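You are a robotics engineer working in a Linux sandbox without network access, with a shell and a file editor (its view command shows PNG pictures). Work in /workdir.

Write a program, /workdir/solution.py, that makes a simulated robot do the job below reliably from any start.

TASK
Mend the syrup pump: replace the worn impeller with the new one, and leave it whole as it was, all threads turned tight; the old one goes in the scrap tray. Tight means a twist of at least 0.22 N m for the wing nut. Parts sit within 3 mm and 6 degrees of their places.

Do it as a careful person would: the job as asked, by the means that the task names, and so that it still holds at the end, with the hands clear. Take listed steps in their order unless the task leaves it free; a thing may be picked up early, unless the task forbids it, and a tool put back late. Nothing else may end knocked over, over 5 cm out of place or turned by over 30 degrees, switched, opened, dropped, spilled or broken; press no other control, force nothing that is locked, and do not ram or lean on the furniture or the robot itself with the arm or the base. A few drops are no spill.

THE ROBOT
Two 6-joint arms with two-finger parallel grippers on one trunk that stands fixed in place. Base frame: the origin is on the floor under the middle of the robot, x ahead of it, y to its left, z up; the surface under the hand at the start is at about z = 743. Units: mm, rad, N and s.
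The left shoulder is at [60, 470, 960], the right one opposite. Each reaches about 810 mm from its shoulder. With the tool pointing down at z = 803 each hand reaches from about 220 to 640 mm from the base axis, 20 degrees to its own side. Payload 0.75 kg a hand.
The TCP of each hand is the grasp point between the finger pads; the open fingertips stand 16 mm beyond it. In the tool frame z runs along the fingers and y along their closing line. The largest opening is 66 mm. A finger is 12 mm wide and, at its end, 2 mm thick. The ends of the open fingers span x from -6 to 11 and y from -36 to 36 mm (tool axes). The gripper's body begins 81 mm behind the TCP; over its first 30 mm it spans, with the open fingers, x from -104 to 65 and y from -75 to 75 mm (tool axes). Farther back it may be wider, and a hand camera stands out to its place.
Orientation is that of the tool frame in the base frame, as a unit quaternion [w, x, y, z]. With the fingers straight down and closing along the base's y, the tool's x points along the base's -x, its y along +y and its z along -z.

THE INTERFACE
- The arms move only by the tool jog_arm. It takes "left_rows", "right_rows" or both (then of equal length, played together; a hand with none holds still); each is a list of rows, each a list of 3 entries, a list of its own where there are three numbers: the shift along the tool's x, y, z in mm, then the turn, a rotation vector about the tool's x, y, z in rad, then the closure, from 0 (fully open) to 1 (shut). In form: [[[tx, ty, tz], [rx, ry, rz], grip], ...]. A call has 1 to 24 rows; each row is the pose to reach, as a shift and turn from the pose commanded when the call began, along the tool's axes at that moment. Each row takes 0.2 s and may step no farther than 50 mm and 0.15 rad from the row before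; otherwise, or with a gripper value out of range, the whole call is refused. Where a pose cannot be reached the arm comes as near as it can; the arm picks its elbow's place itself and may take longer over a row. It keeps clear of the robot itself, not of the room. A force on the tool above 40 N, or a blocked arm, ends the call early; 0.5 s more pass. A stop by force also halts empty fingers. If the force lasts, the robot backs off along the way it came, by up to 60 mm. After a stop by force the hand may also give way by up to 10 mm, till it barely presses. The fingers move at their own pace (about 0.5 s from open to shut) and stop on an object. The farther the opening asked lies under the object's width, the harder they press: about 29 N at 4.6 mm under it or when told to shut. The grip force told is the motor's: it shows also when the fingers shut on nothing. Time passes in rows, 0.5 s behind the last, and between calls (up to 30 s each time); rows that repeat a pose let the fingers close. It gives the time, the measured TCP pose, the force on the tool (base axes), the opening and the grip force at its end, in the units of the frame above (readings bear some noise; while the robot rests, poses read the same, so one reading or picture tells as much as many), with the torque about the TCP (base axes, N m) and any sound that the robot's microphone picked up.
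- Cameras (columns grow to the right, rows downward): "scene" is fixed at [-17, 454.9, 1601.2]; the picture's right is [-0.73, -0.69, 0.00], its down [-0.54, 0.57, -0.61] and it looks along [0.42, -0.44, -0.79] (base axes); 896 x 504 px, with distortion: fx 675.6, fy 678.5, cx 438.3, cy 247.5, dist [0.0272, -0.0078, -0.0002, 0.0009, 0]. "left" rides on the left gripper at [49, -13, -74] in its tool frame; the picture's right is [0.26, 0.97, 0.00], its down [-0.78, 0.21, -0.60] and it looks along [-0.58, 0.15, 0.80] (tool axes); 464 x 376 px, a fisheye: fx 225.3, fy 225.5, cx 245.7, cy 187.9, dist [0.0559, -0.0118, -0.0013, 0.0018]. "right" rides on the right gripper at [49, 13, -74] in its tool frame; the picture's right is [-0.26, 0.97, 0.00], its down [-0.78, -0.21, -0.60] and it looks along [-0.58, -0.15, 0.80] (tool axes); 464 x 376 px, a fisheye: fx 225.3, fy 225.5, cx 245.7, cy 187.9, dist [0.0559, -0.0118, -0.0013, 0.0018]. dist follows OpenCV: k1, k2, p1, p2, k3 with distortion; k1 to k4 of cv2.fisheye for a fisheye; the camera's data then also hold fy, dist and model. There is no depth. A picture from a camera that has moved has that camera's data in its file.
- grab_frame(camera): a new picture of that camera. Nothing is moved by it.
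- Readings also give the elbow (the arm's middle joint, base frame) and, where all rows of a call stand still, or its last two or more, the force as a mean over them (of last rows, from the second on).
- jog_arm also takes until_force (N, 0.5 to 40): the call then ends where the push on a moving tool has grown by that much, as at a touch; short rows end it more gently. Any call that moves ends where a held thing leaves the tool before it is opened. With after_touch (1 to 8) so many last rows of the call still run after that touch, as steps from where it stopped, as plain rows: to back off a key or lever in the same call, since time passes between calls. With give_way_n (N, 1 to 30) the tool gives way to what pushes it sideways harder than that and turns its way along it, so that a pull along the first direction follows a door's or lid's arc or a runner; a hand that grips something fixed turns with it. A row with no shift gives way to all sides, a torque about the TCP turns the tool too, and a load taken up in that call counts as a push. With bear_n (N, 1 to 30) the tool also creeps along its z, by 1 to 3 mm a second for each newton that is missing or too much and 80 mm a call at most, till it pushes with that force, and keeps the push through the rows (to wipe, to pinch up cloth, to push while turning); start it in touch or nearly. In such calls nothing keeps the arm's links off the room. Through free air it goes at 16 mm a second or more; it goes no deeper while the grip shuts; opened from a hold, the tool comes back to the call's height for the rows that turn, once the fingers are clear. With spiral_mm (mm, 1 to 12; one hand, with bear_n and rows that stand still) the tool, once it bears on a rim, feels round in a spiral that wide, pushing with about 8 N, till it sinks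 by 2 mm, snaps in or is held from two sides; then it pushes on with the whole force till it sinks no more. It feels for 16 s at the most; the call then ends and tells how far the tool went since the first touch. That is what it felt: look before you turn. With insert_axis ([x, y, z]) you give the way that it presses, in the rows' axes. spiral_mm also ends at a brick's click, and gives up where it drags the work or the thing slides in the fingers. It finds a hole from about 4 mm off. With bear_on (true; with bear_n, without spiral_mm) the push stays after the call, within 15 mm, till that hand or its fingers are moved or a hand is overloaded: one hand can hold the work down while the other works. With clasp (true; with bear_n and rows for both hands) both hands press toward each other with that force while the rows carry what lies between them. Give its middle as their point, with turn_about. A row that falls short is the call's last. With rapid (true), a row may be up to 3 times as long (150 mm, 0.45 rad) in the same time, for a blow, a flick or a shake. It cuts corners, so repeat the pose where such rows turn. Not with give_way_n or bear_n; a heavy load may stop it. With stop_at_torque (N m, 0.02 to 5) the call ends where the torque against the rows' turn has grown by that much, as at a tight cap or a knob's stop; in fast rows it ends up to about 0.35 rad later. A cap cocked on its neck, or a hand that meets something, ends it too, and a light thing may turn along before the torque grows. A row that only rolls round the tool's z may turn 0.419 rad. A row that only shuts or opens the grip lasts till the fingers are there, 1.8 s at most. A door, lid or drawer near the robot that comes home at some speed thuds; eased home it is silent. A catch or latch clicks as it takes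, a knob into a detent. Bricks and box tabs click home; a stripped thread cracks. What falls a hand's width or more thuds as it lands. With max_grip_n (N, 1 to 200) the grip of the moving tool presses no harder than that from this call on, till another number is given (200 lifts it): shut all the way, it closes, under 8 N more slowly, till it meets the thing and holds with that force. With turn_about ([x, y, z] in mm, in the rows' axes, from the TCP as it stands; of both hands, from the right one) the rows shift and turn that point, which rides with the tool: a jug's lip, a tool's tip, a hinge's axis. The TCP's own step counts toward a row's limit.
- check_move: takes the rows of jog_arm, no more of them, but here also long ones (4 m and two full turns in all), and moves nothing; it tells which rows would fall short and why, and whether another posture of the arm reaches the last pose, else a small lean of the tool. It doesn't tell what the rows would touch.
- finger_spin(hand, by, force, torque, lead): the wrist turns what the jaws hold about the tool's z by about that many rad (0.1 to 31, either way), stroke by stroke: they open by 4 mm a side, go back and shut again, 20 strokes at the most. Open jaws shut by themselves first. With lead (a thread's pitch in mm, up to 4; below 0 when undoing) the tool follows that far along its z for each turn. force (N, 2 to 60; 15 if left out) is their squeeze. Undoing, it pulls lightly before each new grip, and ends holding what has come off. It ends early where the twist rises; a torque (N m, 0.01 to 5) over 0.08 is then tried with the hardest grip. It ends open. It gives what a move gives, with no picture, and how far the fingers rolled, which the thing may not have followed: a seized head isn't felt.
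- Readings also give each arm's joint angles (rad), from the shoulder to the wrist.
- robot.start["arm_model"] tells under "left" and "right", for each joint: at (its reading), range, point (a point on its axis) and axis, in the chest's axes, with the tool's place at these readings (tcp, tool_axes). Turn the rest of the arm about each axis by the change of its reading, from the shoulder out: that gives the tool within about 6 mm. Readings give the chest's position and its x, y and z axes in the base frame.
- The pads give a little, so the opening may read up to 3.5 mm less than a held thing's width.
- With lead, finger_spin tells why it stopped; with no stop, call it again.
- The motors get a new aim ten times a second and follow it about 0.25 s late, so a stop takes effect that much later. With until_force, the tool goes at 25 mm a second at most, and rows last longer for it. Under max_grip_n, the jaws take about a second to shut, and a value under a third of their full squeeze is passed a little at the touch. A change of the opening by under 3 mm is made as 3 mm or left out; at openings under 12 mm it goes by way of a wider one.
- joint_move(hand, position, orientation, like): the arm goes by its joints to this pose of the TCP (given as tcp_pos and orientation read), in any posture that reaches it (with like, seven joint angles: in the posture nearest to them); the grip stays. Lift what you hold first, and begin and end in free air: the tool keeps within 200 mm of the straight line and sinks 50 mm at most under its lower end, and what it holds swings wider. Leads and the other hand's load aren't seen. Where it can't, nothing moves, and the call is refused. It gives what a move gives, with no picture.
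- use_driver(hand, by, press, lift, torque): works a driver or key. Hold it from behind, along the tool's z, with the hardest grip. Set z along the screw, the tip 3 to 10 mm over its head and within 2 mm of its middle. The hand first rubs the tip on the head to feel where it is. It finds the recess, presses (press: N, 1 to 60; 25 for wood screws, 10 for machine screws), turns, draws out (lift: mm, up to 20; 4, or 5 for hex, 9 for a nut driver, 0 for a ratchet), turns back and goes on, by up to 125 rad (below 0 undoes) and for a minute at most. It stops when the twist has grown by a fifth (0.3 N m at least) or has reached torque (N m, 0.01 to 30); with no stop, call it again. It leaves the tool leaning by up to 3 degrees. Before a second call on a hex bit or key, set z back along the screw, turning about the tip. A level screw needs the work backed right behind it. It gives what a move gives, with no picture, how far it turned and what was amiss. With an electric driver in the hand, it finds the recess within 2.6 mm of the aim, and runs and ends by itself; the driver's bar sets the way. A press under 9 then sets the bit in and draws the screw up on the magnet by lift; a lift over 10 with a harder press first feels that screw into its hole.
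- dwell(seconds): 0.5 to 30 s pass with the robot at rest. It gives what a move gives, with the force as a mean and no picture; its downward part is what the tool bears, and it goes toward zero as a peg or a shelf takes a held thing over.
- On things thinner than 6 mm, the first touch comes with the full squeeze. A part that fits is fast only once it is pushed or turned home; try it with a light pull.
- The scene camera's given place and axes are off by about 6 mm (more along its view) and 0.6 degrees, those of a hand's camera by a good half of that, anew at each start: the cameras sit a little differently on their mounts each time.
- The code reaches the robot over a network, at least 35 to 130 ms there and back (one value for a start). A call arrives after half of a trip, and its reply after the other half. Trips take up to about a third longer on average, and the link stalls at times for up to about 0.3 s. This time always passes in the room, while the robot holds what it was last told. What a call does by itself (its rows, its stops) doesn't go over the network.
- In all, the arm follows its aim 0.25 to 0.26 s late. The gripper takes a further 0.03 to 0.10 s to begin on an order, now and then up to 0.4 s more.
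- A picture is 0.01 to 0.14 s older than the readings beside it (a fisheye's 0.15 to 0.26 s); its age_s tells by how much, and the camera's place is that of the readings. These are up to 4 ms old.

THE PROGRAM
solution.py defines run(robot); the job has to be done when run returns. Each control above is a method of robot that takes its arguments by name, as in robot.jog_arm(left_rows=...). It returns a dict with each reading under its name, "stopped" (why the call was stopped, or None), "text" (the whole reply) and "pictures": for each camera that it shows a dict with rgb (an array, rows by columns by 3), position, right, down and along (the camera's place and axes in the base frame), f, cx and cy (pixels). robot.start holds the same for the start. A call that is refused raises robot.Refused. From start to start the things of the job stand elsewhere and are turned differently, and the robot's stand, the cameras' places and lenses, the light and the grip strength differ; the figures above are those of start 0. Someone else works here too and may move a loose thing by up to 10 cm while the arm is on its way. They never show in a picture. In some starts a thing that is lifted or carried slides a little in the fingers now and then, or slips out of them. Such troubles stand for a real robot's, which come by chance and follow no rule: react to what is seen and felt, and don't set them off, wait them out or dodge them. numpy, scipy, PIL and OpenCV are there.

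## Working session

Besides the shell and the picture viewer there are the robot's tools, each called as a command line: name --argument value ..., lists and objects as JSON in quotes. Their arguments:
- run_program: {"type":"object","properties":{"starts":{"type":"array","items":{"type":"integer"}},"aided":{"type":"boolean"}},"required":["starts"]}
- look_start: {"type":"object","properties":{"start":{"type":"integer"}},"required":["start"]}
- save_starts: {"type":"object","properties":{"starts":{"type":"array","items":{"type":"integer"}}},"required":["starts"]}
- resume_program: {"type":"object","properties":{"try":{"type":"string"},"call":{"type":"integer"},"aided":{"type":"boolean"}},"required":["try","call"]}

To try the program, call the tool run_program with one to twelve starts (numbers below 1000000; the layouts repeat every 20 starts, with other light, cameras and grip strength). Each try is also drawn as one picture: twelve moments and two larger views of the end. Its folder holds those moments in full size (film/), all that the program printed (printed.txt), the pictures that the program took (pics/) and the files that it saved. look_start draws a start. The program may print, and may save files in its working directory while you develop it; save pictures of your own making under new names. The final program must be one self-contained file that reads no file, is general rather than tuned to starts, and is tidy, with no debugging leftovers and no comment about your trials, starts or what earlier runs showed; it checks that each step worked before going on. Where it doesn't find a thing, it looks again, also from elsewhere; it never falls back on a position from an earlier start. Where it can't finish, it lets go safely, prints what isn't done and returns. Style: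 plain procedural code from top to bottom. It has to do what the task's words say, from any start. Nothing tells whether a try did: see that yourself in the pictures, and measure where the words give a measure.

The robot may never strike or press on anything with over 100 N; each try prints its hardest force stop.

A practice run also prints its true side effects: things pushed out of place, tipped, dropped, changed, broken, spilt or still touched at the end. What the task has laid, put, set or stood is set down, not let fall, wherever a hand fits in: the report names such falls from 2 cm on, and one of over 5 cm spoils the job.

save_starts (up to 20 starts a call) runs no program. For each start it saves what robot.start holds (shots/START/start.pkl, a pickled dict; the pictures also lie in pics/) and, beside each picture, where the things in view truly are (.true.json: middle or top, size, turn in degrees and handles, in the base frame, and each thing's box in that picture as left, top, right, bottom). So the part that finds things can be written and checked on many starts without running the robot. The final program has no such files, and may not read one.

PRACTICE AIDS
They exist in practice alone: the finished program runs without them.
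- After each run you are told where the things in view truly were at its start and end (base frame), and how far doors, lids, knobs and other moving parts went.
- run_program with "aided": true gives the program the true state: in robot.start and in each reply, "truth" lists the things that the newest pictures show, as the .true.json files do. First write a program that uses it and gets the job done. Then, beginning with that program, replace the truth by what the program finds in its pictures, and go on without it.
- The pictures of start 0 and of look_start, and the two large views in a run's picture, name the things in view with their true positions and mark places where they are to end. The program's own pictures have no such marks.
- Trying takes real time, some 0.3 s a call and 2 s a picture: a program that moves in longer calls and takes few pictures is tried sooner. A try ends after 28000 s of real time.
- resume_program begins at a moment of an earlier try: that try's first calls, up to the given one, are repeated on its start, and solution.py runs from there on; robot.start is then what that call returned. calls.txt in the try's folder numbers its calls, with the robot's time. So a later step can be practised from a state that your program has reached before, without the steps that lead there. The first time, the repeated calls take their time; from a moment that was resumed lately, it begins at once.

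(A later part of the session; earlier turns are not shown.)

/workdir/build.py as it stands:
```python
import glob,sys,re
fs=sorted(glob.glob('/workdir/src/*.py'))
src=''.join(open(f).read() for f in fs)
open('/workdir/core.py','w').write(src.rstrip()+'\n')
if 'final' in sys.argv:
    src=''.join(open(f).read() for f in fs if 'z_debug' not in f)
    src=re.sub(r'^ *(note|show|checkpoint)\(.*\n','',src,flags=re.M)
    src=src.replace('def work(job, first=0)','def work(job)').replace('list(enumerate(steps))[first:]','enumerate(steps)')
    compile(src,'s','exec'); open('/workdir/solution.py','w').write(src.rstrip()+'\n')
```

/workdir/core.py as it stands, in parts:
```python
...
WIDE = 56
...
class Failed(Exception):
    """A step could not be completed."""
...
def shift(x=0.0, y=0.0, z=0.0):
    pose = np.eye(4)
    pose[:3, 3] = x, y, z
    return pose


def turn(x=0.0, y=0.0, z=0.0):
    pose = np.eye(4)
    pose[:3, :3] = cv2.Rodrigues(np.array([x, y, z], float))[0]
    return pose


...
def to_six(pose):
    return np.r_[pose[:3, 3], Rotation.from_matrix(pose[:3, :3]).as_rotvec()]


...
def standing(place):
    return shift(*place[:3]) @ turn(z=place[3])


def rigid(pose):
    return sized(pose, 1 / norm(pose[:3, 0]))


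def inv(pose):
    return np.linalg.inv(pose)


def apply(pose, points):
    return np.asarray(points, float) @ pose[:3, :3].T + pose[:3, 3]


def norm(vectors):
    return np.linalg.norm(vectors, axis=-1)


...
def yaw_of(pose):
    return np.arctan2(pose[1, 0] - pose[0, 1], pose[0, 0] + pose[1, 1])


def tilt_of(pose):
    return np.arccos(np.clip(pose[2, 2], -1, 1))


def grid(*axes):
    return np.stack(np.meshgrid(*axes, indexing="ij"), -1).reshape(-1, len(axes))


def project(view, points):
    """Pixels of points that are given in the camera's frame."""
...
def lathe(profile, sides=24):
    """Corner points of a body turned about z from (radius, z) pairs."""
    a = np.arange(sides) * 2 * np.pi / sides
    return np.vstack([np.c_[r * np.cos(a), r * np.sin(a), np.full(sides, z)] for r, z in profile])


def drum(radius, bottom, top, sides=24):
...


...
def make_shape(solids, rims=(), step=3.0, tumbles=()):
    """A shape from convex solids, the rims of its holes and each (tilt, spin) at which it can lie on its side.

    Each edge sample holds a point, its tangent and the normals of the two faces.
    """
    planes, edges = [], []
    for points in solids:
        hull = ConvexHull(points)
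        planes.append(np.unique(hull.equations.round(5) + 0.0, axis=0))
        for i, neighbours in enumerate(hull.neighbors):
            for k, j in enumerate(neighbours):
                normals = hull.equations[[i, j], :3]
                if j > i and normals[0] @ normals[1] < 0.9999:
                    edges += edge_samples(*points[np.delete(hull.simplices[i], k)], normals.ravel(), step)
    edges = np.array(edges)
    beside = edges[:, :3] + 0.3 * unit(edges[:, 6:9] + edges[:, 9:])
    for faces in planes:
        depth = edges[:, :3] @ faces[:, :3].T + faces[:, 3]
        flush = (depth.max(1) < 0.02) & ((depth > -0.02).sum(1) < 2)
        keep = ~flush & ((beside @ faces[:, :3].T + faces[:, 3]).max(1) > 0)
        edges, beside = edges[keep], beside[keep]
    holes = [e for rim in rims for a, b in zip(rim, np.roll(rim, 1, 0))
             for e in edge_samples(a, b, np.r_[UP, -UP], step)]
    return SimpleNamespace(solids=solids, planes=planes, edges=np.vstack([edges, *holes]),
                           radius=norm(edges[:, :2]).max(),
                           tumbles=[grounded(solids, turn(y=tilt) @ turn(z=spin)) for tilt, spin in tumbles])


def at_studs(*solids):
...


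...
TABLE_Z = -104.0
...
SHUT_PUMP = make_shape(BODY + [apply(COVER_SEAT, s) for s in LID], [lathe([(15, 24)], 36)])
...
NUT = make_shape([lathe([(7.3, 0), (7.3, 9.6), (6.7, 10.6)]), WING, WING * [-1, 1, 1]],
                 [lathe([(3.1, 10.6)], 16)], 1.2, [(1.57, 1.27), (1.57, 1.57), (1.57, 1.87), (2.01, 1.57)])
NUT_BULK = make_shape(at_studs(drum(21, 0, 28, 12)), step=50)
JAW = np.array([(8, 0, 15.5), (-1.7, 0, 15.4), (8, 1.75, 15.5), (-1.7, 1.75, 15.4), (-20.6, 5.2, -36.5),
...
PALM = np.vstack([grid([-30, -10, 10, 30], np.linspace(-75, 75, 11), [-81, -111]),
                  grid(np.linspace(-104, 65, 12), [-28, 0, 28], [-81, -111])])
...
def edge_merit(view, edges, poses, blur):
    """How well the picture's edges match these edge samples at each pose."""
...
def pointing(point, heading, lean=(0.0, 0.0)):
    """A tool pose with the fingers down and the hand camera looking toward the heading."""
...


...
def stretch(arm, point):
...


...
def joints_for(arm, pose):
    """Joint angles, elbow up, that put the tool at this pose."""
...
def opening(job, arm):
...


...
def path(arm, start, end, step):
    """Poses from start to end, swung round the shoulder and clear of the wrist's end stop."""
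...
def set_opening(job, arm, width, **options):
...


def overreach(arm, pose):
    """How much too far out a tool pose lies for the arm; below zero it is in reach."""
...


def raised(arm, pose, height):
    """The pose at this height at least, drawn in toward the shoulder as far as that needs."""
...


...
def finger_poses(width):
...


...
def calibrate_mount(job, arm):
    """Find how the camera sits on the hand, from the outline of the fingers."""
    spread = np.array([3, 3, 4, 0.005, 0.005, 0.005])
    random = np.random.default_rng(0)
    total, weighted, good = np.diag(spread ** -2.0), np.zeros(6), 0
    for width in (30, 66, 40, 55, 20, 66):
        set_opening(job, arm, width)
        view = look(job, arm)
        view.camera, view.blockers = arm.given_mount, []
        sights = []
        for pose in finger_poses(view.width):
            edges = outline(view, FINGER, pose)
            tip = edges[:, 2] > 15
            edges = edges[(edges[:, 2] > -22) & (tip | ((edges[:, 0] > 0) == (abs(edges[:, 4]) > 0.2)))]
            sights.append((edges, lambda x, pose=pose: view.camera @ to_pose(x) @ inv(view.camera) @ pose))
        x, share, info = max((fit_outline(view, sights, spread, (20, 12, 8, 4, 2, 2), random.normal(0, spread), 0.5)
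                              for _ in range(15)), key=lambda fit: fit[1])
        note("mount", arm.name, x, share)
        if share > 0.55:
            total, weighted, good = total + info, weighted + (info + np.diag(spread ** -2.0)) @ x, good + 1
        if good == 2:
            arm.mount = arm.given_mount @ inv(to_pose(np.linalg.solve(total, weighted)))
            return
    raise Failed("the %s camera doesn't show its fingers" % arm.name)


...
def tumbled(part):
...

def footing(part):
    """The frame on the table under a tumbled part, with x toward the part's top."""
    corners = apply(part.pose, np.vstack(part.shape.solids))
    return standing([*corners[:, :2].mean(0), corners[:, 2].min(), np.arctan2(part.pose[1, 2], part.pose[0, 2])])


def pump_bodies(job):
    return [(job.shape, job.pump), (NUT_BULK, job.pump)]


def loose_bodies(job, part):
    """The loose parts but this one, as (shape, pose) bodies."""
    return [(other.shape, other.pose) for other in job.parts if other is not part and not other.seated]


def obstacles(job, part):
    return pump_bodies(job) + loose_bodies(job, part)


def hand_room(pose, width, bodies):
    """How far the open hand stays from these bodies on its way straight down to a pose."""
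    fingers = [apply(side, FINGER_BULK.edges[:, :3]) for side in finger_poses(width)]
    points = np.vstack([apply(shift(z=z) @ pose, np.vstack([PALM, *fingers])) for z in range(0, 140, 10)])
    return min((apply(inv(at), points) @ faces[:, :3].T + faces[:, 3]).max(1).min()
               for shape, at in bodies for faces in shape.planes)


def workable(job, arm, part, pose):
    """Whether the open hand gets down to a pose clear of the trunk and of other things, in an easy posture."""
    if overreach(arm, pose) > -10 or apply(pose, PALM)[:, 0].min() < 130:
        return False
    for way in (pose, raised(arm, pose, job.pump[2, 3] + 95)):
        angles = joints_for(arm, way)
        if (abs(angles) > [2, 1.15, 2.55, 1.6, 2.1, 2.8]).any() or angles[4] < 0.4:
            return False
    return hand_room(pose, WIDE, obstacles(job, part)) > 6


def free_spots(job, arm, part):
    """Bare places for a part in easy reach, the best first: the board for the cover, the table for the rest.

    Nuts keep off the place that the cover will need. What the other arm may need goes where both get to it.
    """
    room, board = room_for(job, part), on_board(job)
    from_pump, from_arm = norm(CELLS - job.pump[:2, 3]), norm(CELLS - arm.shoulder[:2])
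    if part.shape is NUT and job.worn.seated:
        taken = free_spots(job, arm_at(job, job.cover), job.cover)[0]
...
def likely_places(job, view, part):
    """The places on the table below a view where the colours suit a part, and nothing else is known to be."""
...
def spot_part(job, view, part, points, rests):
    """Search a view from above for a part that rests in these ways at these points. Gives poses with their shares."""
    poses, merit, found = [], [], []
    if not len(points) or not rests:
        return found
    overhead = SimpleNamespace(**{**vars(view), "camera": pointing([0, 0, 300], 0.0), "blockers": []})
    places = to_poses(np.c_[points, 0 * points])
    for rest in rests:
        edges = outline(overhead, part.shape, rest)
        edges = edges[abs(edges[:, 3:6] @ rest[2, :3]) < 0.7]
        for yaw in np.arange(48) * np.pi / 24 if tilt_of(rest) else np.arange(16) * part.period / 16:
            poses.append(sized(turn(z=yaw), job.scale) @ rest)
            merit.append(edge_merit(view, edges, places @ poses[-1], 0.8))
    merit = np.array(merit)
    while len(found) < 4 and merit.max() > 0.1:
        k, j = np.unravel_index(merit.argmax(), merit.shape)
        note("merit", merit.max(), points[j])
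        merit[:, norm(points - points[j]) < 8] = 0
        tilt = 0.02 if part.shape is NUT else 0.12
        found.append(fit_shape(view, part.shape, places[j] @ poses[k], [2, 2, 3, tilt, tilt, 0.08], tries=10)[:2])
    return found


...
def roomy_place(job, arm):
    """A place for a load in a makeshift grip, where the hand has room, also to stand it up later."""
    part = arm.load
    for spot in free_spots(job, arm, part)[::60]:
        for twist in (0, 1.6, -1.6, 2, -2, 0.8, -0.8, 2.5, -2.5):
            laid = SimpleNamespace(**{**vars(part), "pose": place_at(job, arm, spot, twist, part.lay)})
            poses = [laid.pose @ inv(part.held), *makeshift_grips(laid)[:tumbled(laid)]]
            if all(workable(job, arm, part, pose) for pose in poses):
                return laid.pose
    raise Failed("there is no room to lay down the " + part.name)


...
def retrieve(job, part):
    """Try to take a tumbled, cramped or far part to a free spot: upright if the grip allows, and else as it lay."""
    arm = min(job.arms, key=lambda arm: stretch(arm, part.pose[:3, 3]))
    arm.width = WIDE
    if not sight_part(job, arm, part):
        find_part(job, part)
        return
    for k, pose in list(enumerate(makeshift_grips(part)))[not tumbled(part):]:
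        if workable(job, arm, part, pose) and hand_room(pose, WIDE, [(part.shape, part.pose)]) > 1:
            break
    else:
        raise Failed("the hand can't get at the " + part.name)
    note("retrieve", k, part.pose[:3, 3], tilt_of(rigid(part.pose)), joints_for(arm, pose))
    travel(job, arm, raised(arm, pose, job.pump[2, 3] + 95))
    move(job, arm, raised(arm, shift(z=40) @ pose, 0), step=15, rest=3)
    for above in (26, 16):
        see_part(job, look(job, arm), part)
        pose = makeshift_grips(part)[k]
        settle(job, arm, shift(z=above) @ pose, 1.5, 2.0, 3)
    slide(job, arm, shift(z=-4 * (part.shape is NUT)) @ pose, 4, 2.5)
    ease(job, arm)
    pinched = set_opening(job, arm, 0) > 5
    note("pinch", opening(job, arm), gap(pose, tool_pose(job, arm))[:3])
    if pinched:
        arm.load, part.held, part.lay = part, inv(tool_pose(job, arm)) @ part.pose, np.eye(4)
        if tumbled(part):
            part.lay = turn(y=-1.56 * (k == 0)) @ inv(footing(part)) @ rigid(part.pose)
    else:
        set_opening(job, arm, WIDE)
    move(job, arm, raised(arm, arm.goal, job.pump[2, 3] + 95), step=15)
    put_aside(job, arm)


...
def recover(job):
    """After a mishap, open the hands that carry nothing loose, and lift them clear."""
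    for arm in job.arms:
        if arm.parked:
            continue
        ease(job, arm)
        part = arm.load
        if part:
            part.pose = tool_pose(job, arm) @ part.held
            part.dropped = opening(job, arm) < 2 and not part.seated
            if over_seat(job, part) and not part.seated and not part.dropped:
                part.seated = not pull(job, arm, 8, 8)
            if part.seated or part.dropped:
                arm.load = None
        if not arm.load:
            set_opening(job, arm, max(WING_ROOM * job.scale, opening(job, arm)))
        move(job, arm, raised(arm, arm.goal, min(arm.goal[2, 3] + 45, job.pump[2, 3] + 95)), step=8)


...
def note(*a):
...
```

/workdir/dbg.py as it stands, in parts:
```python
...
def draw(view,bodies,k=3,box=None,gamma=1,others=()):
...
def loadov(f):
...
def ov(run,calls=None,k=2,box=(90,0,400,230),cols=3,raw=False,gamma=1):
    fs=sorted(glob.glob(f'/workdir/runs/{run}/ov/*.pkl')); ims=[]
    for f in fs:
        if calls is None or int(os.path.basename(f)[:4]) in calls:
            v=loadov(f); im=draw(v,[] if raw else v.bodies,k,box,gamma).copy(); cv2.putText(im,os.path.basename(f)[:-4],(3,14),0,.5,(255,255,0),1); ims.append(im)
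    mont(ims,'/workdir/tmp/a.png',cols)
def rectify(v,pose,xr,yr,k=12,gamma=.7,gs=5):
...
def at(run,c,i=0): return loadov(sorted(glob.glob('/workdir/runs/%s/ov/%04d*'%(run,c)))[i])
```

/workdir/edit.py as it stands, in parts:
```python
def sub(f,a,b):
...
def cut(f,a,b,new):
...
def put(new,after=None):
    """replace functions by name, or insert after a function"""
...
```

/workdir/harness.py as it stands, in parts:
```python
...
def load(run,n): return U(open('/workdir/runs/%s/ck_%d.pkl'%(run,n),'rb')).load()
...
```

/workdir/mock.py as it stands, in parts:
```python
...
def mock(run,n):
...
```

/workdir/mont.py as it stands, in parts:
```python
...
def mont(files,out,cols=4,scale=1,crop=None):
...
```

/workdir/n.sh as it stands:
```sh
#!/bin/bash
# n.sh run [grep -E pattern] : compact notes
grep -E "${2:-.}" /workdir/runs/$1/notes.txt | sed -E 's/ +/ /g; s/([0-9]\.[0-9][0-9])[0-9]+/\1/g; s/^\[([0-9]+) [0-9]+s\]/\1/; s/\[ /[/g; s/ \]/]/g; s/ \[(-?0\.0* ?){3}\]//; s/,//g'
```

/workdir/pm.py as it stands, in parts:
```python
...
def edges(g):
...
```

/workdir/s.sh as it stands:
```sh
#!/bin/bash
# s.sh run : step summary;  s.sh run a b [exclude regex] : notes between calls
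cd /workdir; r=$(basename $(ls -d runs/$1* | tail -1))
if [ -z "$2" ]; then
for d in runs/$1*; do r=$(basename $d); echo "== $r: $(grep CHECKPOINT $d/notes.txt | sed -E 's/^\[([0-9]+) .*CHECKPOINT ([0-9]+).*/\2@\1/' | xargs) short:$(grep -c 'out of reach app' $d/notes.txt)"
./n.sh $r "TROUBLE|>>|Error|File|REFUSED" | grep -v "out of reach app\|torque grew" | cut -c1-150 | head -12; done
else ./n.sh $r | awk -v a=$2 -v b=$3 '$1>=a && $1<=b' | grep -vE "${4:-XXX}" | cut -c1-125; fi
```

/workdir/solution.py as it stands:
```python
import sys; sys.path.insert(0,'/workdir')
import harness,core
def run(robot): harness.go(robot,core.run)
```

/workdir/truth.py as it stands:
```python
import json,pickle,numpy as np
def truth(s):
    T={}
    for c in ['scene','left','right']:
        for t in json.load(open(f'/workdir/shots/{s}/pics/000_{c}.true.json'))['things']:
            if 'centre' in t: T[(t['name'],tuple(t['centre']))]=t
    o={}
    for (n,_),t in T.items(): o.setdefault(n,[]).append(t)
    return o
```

```bash
cd /workdir; ./s.sh 034 | grep -v ">>" | cut -c1-170; grep -E "aside|find|TROUBLE|\] see |heard" runs/034_start62/notes.txt | sed -E 's/ +/ /g' | cut -c1-130
```

```text
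== 034_start60: 0@0 1@19 2@40 3@57 4@143 5@226 6@306 7@342 8@345 9@349 10@396 11@424 12@450 13@496 14@622 15@723 16@815 99@817 short:0
== 034_start61: 0@0 1@20 2@40 3@50 4@142 5@253 6@338 7@378 8@381 9@431 10@466 11@495 12@513 13@551 14@649 15@757 16@918 99@920 short:0
== 034_start62: 0@0 1@19 2@39 3@49 4@137 5@214 6@279 7@315 8@318 9@360 10@391 11@421 12@439 13@484 99@517 short:0
118 TROUBLE take_off_nut stopped in row 11 (right hand): the held thing left the tool; the commanded pose is now the measured one
486 TROUBLE put_on_nut the hand can't get at the wing nut
491 TROUBLE put_on_nut the hand can't get at the wing nut
504 TROUBLE put_on_nut the hand can't get at the wing nut
509 TROUBLE put_on_nut the hand can't get at the wing nut
514 TROUBLE put_on_nut the hand can't get at the wing nut
== 034_start63: 0@0 1@19 2@39 3@49 4@127 5@216 6@279 7@317 8@320 9@326 10@367 11@403 12@421 13@460 14@558 15@652 16@739 99@741 short:0
== 034_start64: 0@0 1@19 2@39 3@49 4@136 5@222 6@299 7@336 8@339 9@344 10@397 11@433 12@456 13@498 14@604 15@706 16@807 99@809 short:0
== 034_start65: 0@0 1@19 2@39 3@49 4@140 5@232 6@300 7@335 8@338 9@387 10@418 11@459 12@477 13@516 14@700 15@810 16@909 99@911 short:0
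== 034_start66: 0@0 1@19 2@43 3@53 4@108 5@179 6@244 7@278 8@280 9@335 10@366 11@407 12@424 13@468 14@553 15@634 16@723 99@726 short:0
== 034_start67: 0@0 1@19 2@39 3@49 4@130 5@198 6@271 7@306 8@308 9@357 10@387 11@424 12@442 13@481 14@596 15@690 16@815 99@817 short:0
== 034_start68: 0@0 1@19 2@39 3@49 4@116 5@191 6@269 7@303 8@306 9@357 10@394 11@429 12@452 13@488 14@586 15@728 16@815 99@818 short:0
180 TROUBLE take_off_nut stopped in row 9 (right hand): the held thing left the tool; the commanded pose is now the measured one
604 TROUBLE put_on_nut stopped in row 10 (right hand): the held thing left the tool; the commanded pose is now the measured one
== 034_start69: 0@0 1@19 2@39 3@49 4@138 5@226 6@302 7@341 8@344 9@388 10@425 11@459 12@478 13@509 14@680 15@835 16@928 99@930 short:0
== 034_start70: 0@0 1@19 2@39 3@49 4@136 5@244 6@350 7@388 8@390 9@451 10@482 11@510 12@530 13@568 14@692 15@795 16@906 99@908 short:0
== 034_start71: 0@0 1@19 2@39 3@49 4@145 5@244 6@325 7@361 8@364 9@436 10@467 11@496 12@539 13@583 14@678 15@792 16@895 99@897 short:0
214 TROUBLE take_off_nut a wing nut doesn't show on its stud
[39 65s] CHECKPOINT 2 find the new impeller
[49 84s] find new impeller [ 467.823 -482.525 745.886] 0.034 0.592 []
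[62 109s] TROUBLE take_off_nut stopped in row 8 (right hand): the torque grew by the amount asked; the commanded pose is now the m
[118 191s] TROUBLE take_off_nut stopped in row 11 (right hand): the held thing left the tool; the commanded pose is now the measur
[127 205s] find wing nut [ 387.947 -224.151 744.878] 0.000 0.499 []
[129 209s] see wing nut 0.335 0.335 [-0.299 0.263 -4.38 -0. -0. 0.027] 0.000
[129 209s] find wing nut [ 404.975 -216.586 751.371] 1.570 0.380 []
[131 214s] see wing nut 0.278 0.278 [-10.414 -3.877 -7.697 0.005 -0.022 0.294] 1.578
[135 222s] find wing nut [ 389.192 -223.459 741.424] 0.004 0.425 []
[137 226s] see wing nut 0.375 0.375 [-0.972 -0.947 -0.673 -0.004 0.001 0.063] 0.000
[201 324s] aside [ 384. -333. 740.376] 44.195
[269 426s] aside [ 447. -306. 740.376] 28.014
[304 474s] aside [ 339. -495. 748.376] 29.900
[315 486s] CHECKPOINT 7 find the worn impeller
[351 548s] aside [312. 63. 740.376] 6.438
[368 579s] see worn impeller 0.823 0.823 [ 1.626 -0.262 0.218 -0.003 0.003 0.001] 0.001
[370 582s] see worn impeller 0.773 0.773 [-0.15 0.032 -0.022 -0. 0. -0.002] 0.001
[391 608s] see worn impeller 0.753 0.753 [ 0.251 0.321 -2.648 0.003 -0.001 0.008] 0.000
[394 617s] see new impeller 0.765 0.765 [-0.344 1.512 3.824 0.034 0.004 0.007] 0.001
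[397 620s] see new impeller 0.803 0.803 [ 0.14 -0.172 -1.002 0. 0.001 0.001] 0.001
[442 675s] see cover 0.776 0.776 [ 0.355 -1.212 -0.585 -0.005 -0.002 0.004] 0.001
[444 677s] see cover 0.729 0.729 [-0.267 -0.363 -0.301 -0.001 0.001 0. ] 0.002
[486 726s] see wing nut 0.380 0.380 [-1.037 0.037 -0.291 -0. 0. 0.004] 0.000
[486 726s] TROUBLE put_on_nut the hand can't get at the wing nut
[491 733s] see wing nut 0.378 0.378 [ 0.581 0. -0.305 -0. 0. -0. ] 0.000
[491 733s] TROUBLE put_on_nut the hand can't get at the wing nut
[496 741s] see wing nut 0.369 0.369 [ 1.834 1.306 -4.479 -0. 0. -0.096] 0.000
[500 746s] find wing nut [ 386.883 -223.916 744.614] 0.001 0.426 []
[502 750s] see wing nut 0.374 0.374 [ 0.779 0.299 -4.749 0. -0. -0.065] 0.000
[504 752s] see wing nut 0.420 0.420 [ 1.318 1.648 -4.669 -0. 0. -0.014] 0.000
[504 752s] TROUBLE put_on_nut the hand can't get at the wing nut
[509 760s] see wing nut 0.391 0.391 [ 0.451 0.117 -0.057 0. 0. -0.005] 0.000
[509 760s] TROUBLE put_on_nut the hand can't get at the wing nut
[514 769s] see wing nut 0.416 0.416 [ 0.095 0.702 -3.598 -0. -0. -0.007] 0.000
[514 769s] TROUBLE put_on_nut the hand can't get at the wing nut
```

```bash
cd /workdir && python - <<'E'
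from dbg import *
import re
for d in sorted(glob.glob('runs/0[23]*')):
    if not os.path.exists(d+'/notes.txt'): continue
    cs=[int(c) for c in re.findall(r'\[(\d+) \d+s\] TROUBLE.*left the tool',open(d+'/notes.txt').read())]
    if not cs: continue
    L=pickle.load(open(d+'/log.pkl','rb'))
    for c in cs:
        print(d,c)
        if c>=len(L): continue
        for k in range(c-3,c+2):
            n,a,r=L[k]
            if n!='jog_arm': print('   ',k,n); continue
            h='right' if 'right_rows' in a else 'left'
            print('   ',k,len(a[h+'_rows']),r['time_s'],r[h+'_tcp_pos'],r[h+'_ft_force'],r[h+'_grip_width'],r[h+'_finger_force'],r.get('heard'),(r['stopped'] or '')[:18])
E
grep -E "find|on pump|retrieve|pinch|\] lay|TROUBLE" runs/034_start68/notes.txt | sed -E 's/ +/ /g' | cut -c1-110;  ./s.sh 034_start71 205 222 "settle|slide"
```

```text
runs/030_start29 288
    285 2 445.7 [311.5, -186.2, 876.7] [0.1, 1.4, -5.5] 14.1 25.4 None 
    286 2 446.6 [312.3, -185.9, 880.7] [1.1, 2.3, -4.1] 14.1 26.0 None 
    287 2 447.6 [312.0, -186.3, 881.2] [-0.5, -0.2, -5.0] 14.1 26.5 None 
    288 6 449.5 [310.9, -187.5, 906.3] [-2.2, -2.5, -1.9] 0.0 20.0 None stopped in row 5 (
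    289 2 450.5 [311.2, -187.7, 906.3] [0.7, 0.6, -2.5] 0.0 20.1 None 
runs/030_start29 507
    504 2 759.7 [373.8, -549.4, 776.6] [0.3, -0.1, -5.0] 59.9 0.0 None 
    505 1 761.2 [373.9, -549.0, 776.7] [2.2, 0.3, -0.8] 34.0 25.9 None 
    506 6 763.0 [368.7, -547.6, 799.3] [0.1, 0.0, -12.0] 34.0 26.0 None 
    507 24 765.0 [371.1, -546.5, 916.1] [2.7, -0.6, 1.0] 0.0 18.8 None stopped in row 5 (
    508 2 766.2 [371.2, -546.5, 916.1] [1.7, 0.6, 0.4] 0.0 19.3 None 
runs/030_start57 453
    450 24 735.8 [367.0, 87.9, 896.2] [1.6, -1.5, 4.7] 65.9 0.0 None 
    451 7 737.8 [366.4, 88.2, 867.4] [2.1, -2.7, 3.6] 65.9 0.1 None 
    452 grab_frame
    453 2 740.5 [365.9, 85.7, 870.0] [-3.1, 2.8, -0.8] 14.1 0.1 None stopped in row 2 (
    454 2 741.5 [365.9, 85.7, 870.0] [-3.5, 4.1, -0.5] 14.1 0.0 None 
runs/032_start31 122
    119 2 195.1 [428.7, -113.7, 875.0] [4.3, 4.0, -3.9] 12.6 30.0 None 
    120 2 196.1 [427.4, -114.7, 877.0] [-0.5, -0.7, -5.8] 12.6 29.8 None 
    121 2 197.0 [427.4, -114.7, 877.2] [5.0, 5.1, -4.3] 12.6 29.2 None 
    122 6 199.7 [427.4, -115.2, 908.8] [-2.6, -1.8, -1.0] 0.0 15.8 None stopped in row 6 (
    123 2 200.7 [427.4, -115.2, 908.8] [-3.8, -2.2, -0.9] 0.0 16.0 None 
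runs/034_start62 118
    115 2 184.7 [392.6, -171.1, 877.6] [0.8, 1.7, -5.3] 13.2 32.9 None 
    116 2 185.7 [392.3, -171.4, 878.0] [1.6, 1.6, -4.4] 13.2 33.8 None 
    117 6 187.5 [390.3, -173.0, 902.8] [-0.2, 0.3, -5.9] 13.2 33.2 None 
    118 24 190.6 [396.8, -230.1, 939.5] [-2.1, -0.9, -1.1] 0.0 25.9 None stopped in row 11 
    119 2 191.6 [396.8, -230.1, 939.5] [-0.7, -1.0, -0.3] 0.0 25.7 None 
runs/034_start68 180
    177 2 273.1 [339.1, -137.6, 874.7] [3.7, 3.8, -4.1] 13.3 33.2 None 
    178 2 274.2 [339.3, -137.4, 877.0] [1.9, 1.9, -3.6] 13.3 33.1 None 
    179 6 275.9 [338.0, -139.2, 902.1] [0.1, -0.1, -6.0] 13.3 32.6 None 
    180 24 278.6 [416.0, -227.6, 936.0] [-2.2, -1.7, -1.3] 0.0 19.8 None stopped in row 9 (
    181 2 279.5 [415.6, -226.7, 936.2] [-2.7, -1.8, -1.7] 0.0 20.4 None 
runs/034_start68 604
    601 2 919.6 [304.5, -360.0, 757.7] [2.5, 3.0, 2.0] 56.4 0.6 None 
    602 1 920.5 [304.9, -359.7, 757.9] [4.6, 1.0, -0.3] 24.8 33.4 None 
    603 15 924.1 [306.4, -366.7, 932.1] [0.2, 0.6, -6.7] 24.8 33.7 None 
    604 24 927.2 [340.8, -390.8, 932.7] [2.3, 1.7, 0.7] 0.0 26.2 thud stopped in row 10 
    605 2 928.2 [340.8, -390.8, 932.7] [2.4, 1.0, 2.0] 0.0 25.9 None 
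[39 64s] CHECKPOINT 2 find the new impeller
[49 84s] find new impeller [ 443.028 -533.617 740.625] 0.015 0.743 []
[180 279s] TROUBLE take_off_nut stopped in row 9 (right hand): the held thing left the tool; the commanded pos
[185 287s] on pump wing nut 0.307 [-70.18 56.739 4.108 -0.002 -0. -0.138]
[189 293s] find wing nut [ 320.991 -355.893 737.325] 0.003 0.226 []
[189 293s] find wing nut [ 324.053 -357.174 745.622] 1.571 0.429 []
[303 463s] CHECKPOINT 7 find the worn impeller
[589 900s] retrieve 1 [ 325.827 -359.641 741.09 ] 1.569 [ 0.424 0.331 2.403 -0.001 0.407 -2.616]
[602 920s] pinch 24.800 [-0.023 -0.228 9.919]
[603 924s] lay [ 375.354 -435.91 749.614] 1.540 [ 0.109 0.383 2.165 -0.001 0.596 0.003]
[604 927s] TROUBLE put_on_nut stopped in row 10 (right hand): the held thing left the tool; the commanded pose
[611 937s] find wing nut [ 374.534 -310.364 738.211] 0.002 0.546 []
[613 941s] retrieve 11 [ 376.086 -309.409 733.788] 0.000 [0.297 0.499 2.072 0.489 0.674 1.029]
[628 961s] pinch 36.000 [ 0.586 0.207 -0.506]
[629 965s] lay [ 414. -678. 734.088] 0.000 [-0.529 0.747 1.543 -0.001 1.157 -0.004]
207 shut wing nut 13.30 27.80
208 rolled 5.86 13.00 [0.2 -1.4 1.0] [0.2 -0.05 -0.08]
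214 anchor 0.57 [-1. -2. 2. -6. 8. -17.]
214 nut 0.99 0.30 [0.00 -0.58 5.41 0.00 -0. 0.99]
214 TROUBLE take_off_nut a wing nut doesn't show on its stud
219 anchor 0.56 [-2. -0. 1. -4. 6. -15.]
219 nut 1.00 0.55 [0.14 -0.91 5.93 0.00 -0. 1.04]
222 anchor 0.60 [-2. -4. 2. -4. 9. -16.]
222 nut 0.98 0.64 [0.44 -1.04 6.72 0.00 0. 1.04]
```

```bash
cd /workdir && python - <<'E'
from dbg import *
ims=[]
for r,cs in (('034_start62',[129,137,486,504]),('034_start71',[208,214,218,219,220])):
    for f in sorted(glob.glob(f'runs/{r}/ov/*.pkl')):
        if int(os.path.basename(f)[:4]) in cs:
            v=loadov(f); c=project(v,apply(inv(v.camera)@v.bodies[-1][1],[[0,0,10]]))[0]; c=np.clip(c,60,[404,316])
            im=draw(v,v.bodies[-1:],3,(c[0]-60,c[1]-55,c[0]+60,c[1]+55),.8).copy(); cv2.putText(im,r[-2:]+' '+os.path.basename(f)[:4],(3,14),0,.5,(255,255,0),1); ims.append(im)
mont(ims,'tmp/a.png',4)
job=harness.load('034_start62',484); print(to_six(inv(job.pump)@job.nuts[0].pose))
E
```

```text
Traceback (most recent call last):
  File "<stdin>", line 9, in <module>
NameError: name 'harness' is not defined
```

View /workdir/tmp/a.png

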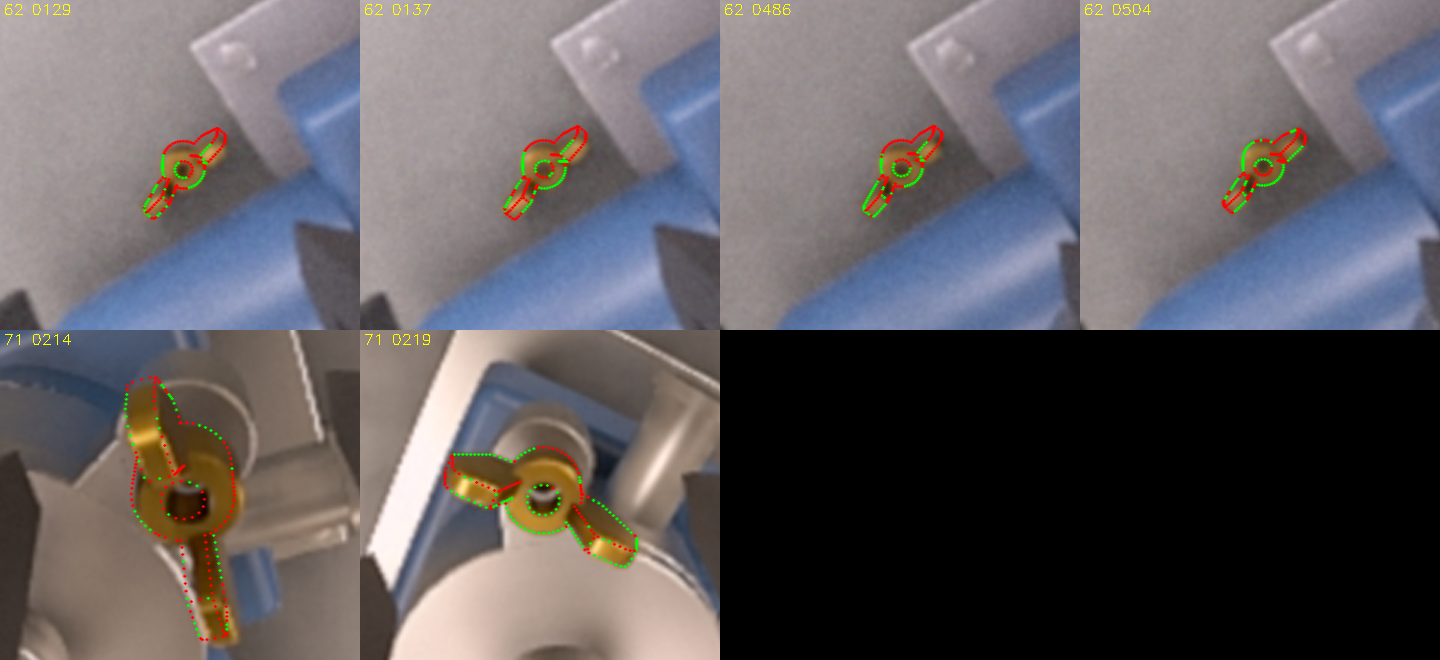

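```bash
cd /workdir && cat > t9.py <<'E'
from mock import *
import time
rng=np.random.default_rng(1)
def room(pose,width,bodies):
    return hand_room(pose,width,bodies)
def posture(job,arm,pose,j5):
    if overreach(arm,pose)>-10 or apply(pose,PALM)[:,0].min()<130: return False
    for way in (pose,raised(arm,pose,job.pump[2,3]+95)):
        a=joints_for(arm,way)
        if (abs(a)>[2,1.15,2.55,1.6,2.1,2.8]).any() or a[4]<j5: return False
    return True
def fast(pose,width,job,back=False):
    f=[apply(s,FINGER_BULK.edges[:,:3]) for s in finger_poses(width)]
    P=apply(inv(job.pump)@pose,np.vstack([PALM,*f]))
    up=apply(inv(job.pump),job.pump[:3,3]+(-pose[:3,2] if back else UP))
    P=np.vstack([P+up*z for z in range(0,140,10)]); P=P[P[:,2]<40]
    return min((P@F[:,:3].T+F[:,3]).max(1).min() for sh in (SHUT_PUMP,NUT_BULK) for F in sh.planes)
res=[]
for run,ck in (('034_start62',484),('034_start68',488),('034_start63',460)):
    job=mock(run,ck); nut=job.nuts[0]
    cases=[nut.pose] if '62' in run else []
    while len(cases)<14:
        p=np.r_[rng.uniform(-130,220),rng.uniform(-140,140),TABLE_Z]
        d=min((np.array([[*p[:2],z] for z in range(-103,20,5)])@F[:,:3].T+F[:,3]).max(1).min() for F in SHUT_PUMP.planes)
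        if 8<d<50: cases.append(job.pump@standing([*p,rng.uniform(0,6.3)]))
    for pose in cases:
        nut.pose=pose; pt=apply(pose,[0,0,2.5]); h=yaw_of(pose); row=[]
        def ok(ways,W,j5,margin,arms,back=False):
            for lean,side,q in ways:
                g=pointing(pt,h+q*np.pi/2)@turn(y=-lean)@turn(x=side)@shift(-3-5*np.sign(lean),0,-15.5)
                w=W or np.ptp(apply(inv(g)@pose,np.vstack(NUT.solids))[:,1])+12
                if fast(g,w,job,back)>margin and any(posture(job,a,g,j5) for a in arms): return 1
            return 0
        near=[min(job.arms,key=lambda a:stretch(a,pt))]
        A=[*grid([0,.3,-.3,.6,-.6],[0],[0,2,1,3]),*grid([0],[0],np.arange(.2,4,.2))]
        B=grid([0,.3,-.3,.6,-.6],[0],np.arange(0,4,.25)); C=grid([0,.3,-.3,.6,-.6],[.3,-.3],np.arange(0,4,.5))
        r=ok(A,56,.4,6,near); row.append(r)
        for a in ((B,0,.4,6,near),(B,0,.25,4,near),(B,0,.25,4,job.arms),(B,0,.25,4,job.arms,True),(C,0,.25,4,job.arms,True)):
            r=r or ok(*a); row.append(r)
        res.append(row)
        if not row[2]: print(run[-2:],apply(inv(job.pump),pt)[:2].round(),row)
print(np.mean(res,0), res[0])
E
time python t9.py
```

```text
62 [ 90. -45.] [0, 0, 0, 0, 0, 0]
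62 [-33. -95.] [0, 0, 0, 0, 0, 0]
62 [ 78. -67.] [0, 0, 0, 0, 0, 1]
62 [-77.  -5.] [0, 0, 0, 0, 0, 0]
68 [211.  35.] [0, 0, 0, 0, 0, 0]
63 [ 81. -59.] [0, 0, 0, 0, 0, 0]
63 [ -33. -102.] [0, 0, 0, 0, 0, 0]
63 [-89. -39.] [0, 0, 0, 0, 0, 0]
63 [ 80. -67.] [0, 0, 0, 0, 0, 1]
63 [ -29. -113.] [0, 0, 0, 0, 0, 1]
63 [-108. -114.] [0, 0, 0, 0, 0, 0]
[0.429 0.69  0.738 0.738 0.738 0.81 ] [0, 0, 0, 0, 0, 0]
real	0m44.738s
user	0m44.665s
sys	0m0.048s
```

```bash
cd /workdir && cat > tmp/e.py <<'E'
import sys; sys.path.insert(0,'/workdir')
from edit import *
sub('b_shapes','NUT_BULK = make_shape(at_studs(drum(21, 0, 28, 12)), step=50)','''NUT_BULK = make_shape([drum(21, 0, 28, 12)], step=50)
STUD_ENDS = make_shape(at_studs(drum(3, 0, 8, 12)), step=50)''')
put('''
def pump_bodies(job):
    return [(job.shape, job.pump), (STUD_ENDS, job.pump),
            *[(NUT_BULK, job.pump @ nut.seat) for nut in job.nuts if nut.seated]]


def workable(job, arm, part, pose, width):
    """Whether the open hand gets down to a pose clear of the trunk and of other things, in an easy posture."""
    if overreach(arm, pose) > -10 or apply(pose, PALM)[:, 0].min() < 130:
        return False
    for way in (pose, raised(arm, pose, job.pump[2, 3] + 95)):
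        angles = joints_for(arm, way)
        if (abs(angles) > [2, 1.15, 2.55, 1.6, 2.1, 2.8]).any() or angles[4] < 0.3:
            return False
    return hand_room(pose, width, obstacles(job, part)) > 4


def makeshift_grips(part):
    """Tool poses that pinch a tumbled or cramped part, the best first: a nut by its wings, an impeller by two vanes.

    The first leans far enough to stand a tumbled part up.
    """
    if not tumbled(part):
        point, heading = apply(part.pose, [0, 0, part.hold - 5]), yaw_of(part.pose)
    else:
        point, heading = apply(part.pose, [0, 0, 14]), yaw_of(footing(part))
        if part.shape is NUT:
            point[2] = footing(part)[2, 3]
        else:
            point += 15 * np.cross(part.pose[:3, 2], footing(part)[:3, 1])
    points = [point, *apply(part.pose, [(15, 0, 14), (-15, 0, 14)])][:3 if part.shape is NUT else 1]
    ways = [(point, -0.66, 0, 0)]
    for skew in (0, 0.25, -0.25, 0.5):
        ways += [(at, lean, side, quarters + skew) for side in (0, 0.25, -0.25) for at in points
                 for lean in (0, 0.3, -0.3, 0.6, -0.6) for quarters in (0, 2, 1, 3)]
    return [pointing(at, heading + quarters * np.pi / 2) @ turn(y=-lean) @ turn(x=side)
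            @ shift(-3 - 5 * np.sign(lean), 0, -15.5) for at, lean, side, quarters in ways]


def choose_grip(job, arm, part):
    """The number of the first makeshift grip that the hand can get to, and the opening that it needs."""
    for k, pose in list(enumerate(makeshift_grips(part)))[not tumbled(part):]:
        for width in (WIDE, 48, 38, 28, 16):
            if hand_room(pose, width, [(part.shape, part.pose)]) < 3.5:
                break
            if workable(job, arm, part, pose, width):
                return k, width
    raise Failed("the hand can't get at the " + part.name)
''','makeshift_grips')
cut('f_work','''    for k, pose in list(enumerate(makeshift_grips(part)))[not tumbled(part):]:
        if workable''','    note("retrieve"','''    k, arm.width = choose_grip(job, arm, part)
    pose = makeshift_grips(part)[k]
''')
sub('f_work','workable(job, arm, part, pose) for pose in poses','workable(job, arm, part, pose, WIDE) for pose in poses')
E
python tmp/e.py; python build.py; python lint.py; cat > t9.py <<'E'
from mock import *
import time
rng=np.random.default_rng(1); res=[]
for run,ck in (('034_start62',484),('034_start68',488),('034_start63',460)):
    job=mock(run,ck); nut=job.nuts[0]
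    cases=[nut.pose] if '62' in run else []
    while len(cases)<14:
        p=np.r_[rng.uniform(-130,220),rng.uniform(-140,140),TABLE_Z]
        d=min((np.array([[*p[:2],z] for z in range(-103,20,5)])@F[:,:3].T+F[:,3]).max(1).min() for F in SHUT_PUMP.planes)
        if 8<d<50: cases.append(job.pump@standing([*p,rng.uniform(0,6.3)]))
    o=[]
    for pose in cases:
        nut.pose=pose; arm=min(job.arms,key=lambda a:stretch(a,pose[:3,3])); t=time.time()
        try: r=choose_grip(job,arm,nut)
        except Failed: r=None
        res.append(r is not None); o.append('%s %s %.0fs'%(apply(inv(job.pump),pose[:3,3])[:2].round().astype(int),r,time.time()-t))
    print(run,'; '.join(o))
print(np.mean(res))
E
python t9.py
```

```text
unused {'VANE'}
long [] lines 1803
034_start62 [ 90 -45] (102, 16) 8s; [ 49 126] (1, 56) 0s; [202 -53] (4, 48) 0s; [-83 -27] (45, 28) 3s; [-33 -95] (53, 28) 4s; [  51 -108] (21, 16) 1s; [-108   40] (5, 56) 0s; [ 78 -67] (21, 56) 2s; [157  51] (5, 28) 1s; [ -63 -117] (21, 48) 1s; [94 85] (1, 56) 0s; [-77  -5] (42, 38) 3s; [180  45] (1, 56) 0s; [112 -90] (2, 56) 0s
034_start68 [  17 -110] (3, 48) 0s; [174  37] (118, 28) 3s; [-104  -68] (4, 56) 0s; [ 114 -104] (2, 56) 0s; [164  63] (68, 56) 1s; [-92 -83] (10, 38) 1s; [191  53] (26, 16) 1s; [-103   -3] (8, 56) 1s; [-84   2] (58, 38) 4s; [ 54 -98] (15, 56) 1s; [211  35] (54, 16) 1s; [  8 123] (1, 56) 0s; [-38  98] (67, 56) 2s; [-85 -78] (66, 56) 2s
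034_start63 [ 82 101] (2, 56) 0s; [ 81 -59] (21, 56) 1s; [ -42 -119] (21, 16) 1s; [-75 127] (6, 56) 0s; [  49 -100] (22, 16) 1s; [ -33 -102] (169, 38) 6s; [149  48] (41, 16) 2s; [-89 -39] None 17s; [ 80 -67] (41, 56) 2s; [ -29 -113] (126, 56) 3s; [110 -96] (2, 56) 0s; [ 32 108] (14, 56) 1s; [-108 -114] None 5s; [134 -45] (42, 16) 2s
0.9523809523809523
```

```bash
cd /workdir && cat > tmp/e.py <<'E'
import sys; sys.path.insert(0,'/workdir')
from edit import *
sub('f_work','    return hand_room(pose, width, obstacles(job, part)) > 4','    return all(hand_room(pose, span, obstacles(job, part)) > 4 for span in (0, width))')
sub('f_work','Whether the open hand gets down to a pose clear','Whether the hand gets down to a pose clear')
sub('f_work','pinched = set_opening(job, arm, 0) > 5','pinched = set_opening(job, arm, 0) > 1')
sub('h_job','opening(job, arm) < 2 and','opening(job, arm) < 1 and')
sub('f_work','''    k, arm.width = choose_grip(job, arm, part)
    pose = makeshift_grips(part)[k]
''','''    k, width = choose_grip(job, arm, part)
    pose, arm.width = makeshift_grips(part)[k], width
''')
sub('f_work','        set_opening(job, arm, WIDE)\n','        set_opening(job, arm, width)\n')
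sub('f_work','merit.append(edge_merit(view, edges, places @ poses[-1], 0.8))','merit.append(edge_merit(view, edges, places @ poses[-1], 270 / (view.camera[2, 3] - points[0, 2])))')
sub('b_shapes','''                 [lathe([(3.1, 10.6)], 16)], 1.2, [(1.57, 1.27), (1.57, 1.57), (1.57, 1.87), (2.01, 1.57)])''','''                 [lathe([(3.1, 10.6)], 16)], 1.2,
                 [(1.57, 1.27), (1.57, 1.57), (1.57, 1.87), (2.01, 1.57), (3.14, 1.57)])''')
sub('b_shapes','each (tilt, spin) at which it can lie on its side.','each (tilt, spin) at which it can lie tumbled.')
put('''
def footing(part):
    """The frame on the table under a tumbled part, with x the way that it has fallen."""
    corners = apply(part.pose, np.vstack(part.shape.solids))
    x, y = part.pose[:2, 1 if tilt_of(rigid(part.pose)) > 2.8 else 2]
    return standing([*corners[:, :2].mean(0), corners[:, 2].min(), np.arctan2(y, x)])
''')
E
python tmp/e.py; python build.py; python lint.py; cat > t9.py <<'E'
from dbg import *
import harness,re
T=[('034_start62',c) for c in (129,131,137,486)]+[('032_start40',222),('032_start35',187),('032_start22',131),('032_start22',205),('032_start31',179),('032_start31',271),('033_start35',180),('033_start35',257),('034_start68',589),('033_start50',71),('033_start50',250),('033_start50',268),('033_start46',178),('033_start46',104),('033_start53',159),('033_start53',207),('033_start48',127)]
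for run,c in T:
    job=harness.load(run,max(int(f.split('_')[-1][:-4]) for f in glob.glob(f'runs/{run}/ck_*'))); v=at(run,c)
    part=job.nuts[1 if '68' in run else 0] if v.names[0]=='NUT' else job.new; part.seated=False; part.pose=v.bodies[0][1]; t=time.time()
    P=likely_places(job,v,part); P=P[norm(P[:,:2]-part.pose[:2,3])<50]
    print(run,c,v.names[0],len(P),np.array([max([f[1] for f in spot_part(job,v,part,P,[r])],default=0) for r in [np.eye(4),*part.shape.tumbles]]),round(time.time()-t))
E
python t9.py
```

```text
unused {'VANE'}
long [] lines 1805
034_start62 129 NUT 52 [0.324 0.188 0.227 0.218 0.239 0.241] 3
034_start62 131 NUT 51 [0.392 0.24  0.253 0.225 0.236 0.323] 3
034_start62 137 NUT 51 [0.363 0.158 0.246 0.216 0.197 0.28 ] 3
034_start62 486 NUT 50 [0.369 0.202 0.224 0.172 0.223 0.285] 3
032_start40 222 NUT 52 [0.294 0.173 0.217 0.194 0.177 0.442] 3
032_start35 187 NUT 46 [0.557 0.196 0.185 0.169 0.201 0.407] 3
032_start22 131 NUT 73 [0.216 0.411 0.477 0.368 0.628 0.222] 3
032_start22 205 NUT 82 [0.247 0.273 0.354 0.556 0.285 0.205] 3
032_start31 179 NUT 77 [0.232 0.315 0.457 0.484 0.407 0.312] 3
032_start31 271 NUT 69 [0.205 0.383 0.404 0.323 0.58  0.242] 3
033_start35 180 NUT 81 [0.201 0.256 0.301 0.347 0.454 0.217] 3
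033_start35 257 NUT 79 [0.257 0.41  0.27  0.224 0.359 0.285] 3
034_start68 589 NUT 83 [0.228 0.473 0.415 0.282 0.377 0.243] 3
033_start50 71 IMPELLER 233 [0.212 0.628 0.24 ] 2
033_start50 250 IMPELLER 5 [0 0 0] 1
033_start50 268 IMPELLER 9 [0.152 0.292 0.   ] 1
033_start46 178 IMPELLER 23 [0.    0.284 0.159] 1
033_start46 104 IMPELLER 272 [0.148 0.698 0.186] 2
033_start53 159 IMPELLER 303 [0.25  0.163 0.774] 2
033_start53 207 IMPELLER 80 [0.    0.435 0.19 ] 1
033_start48 127 IMPELLER 85 [0.    0.243 0.142] 1
```

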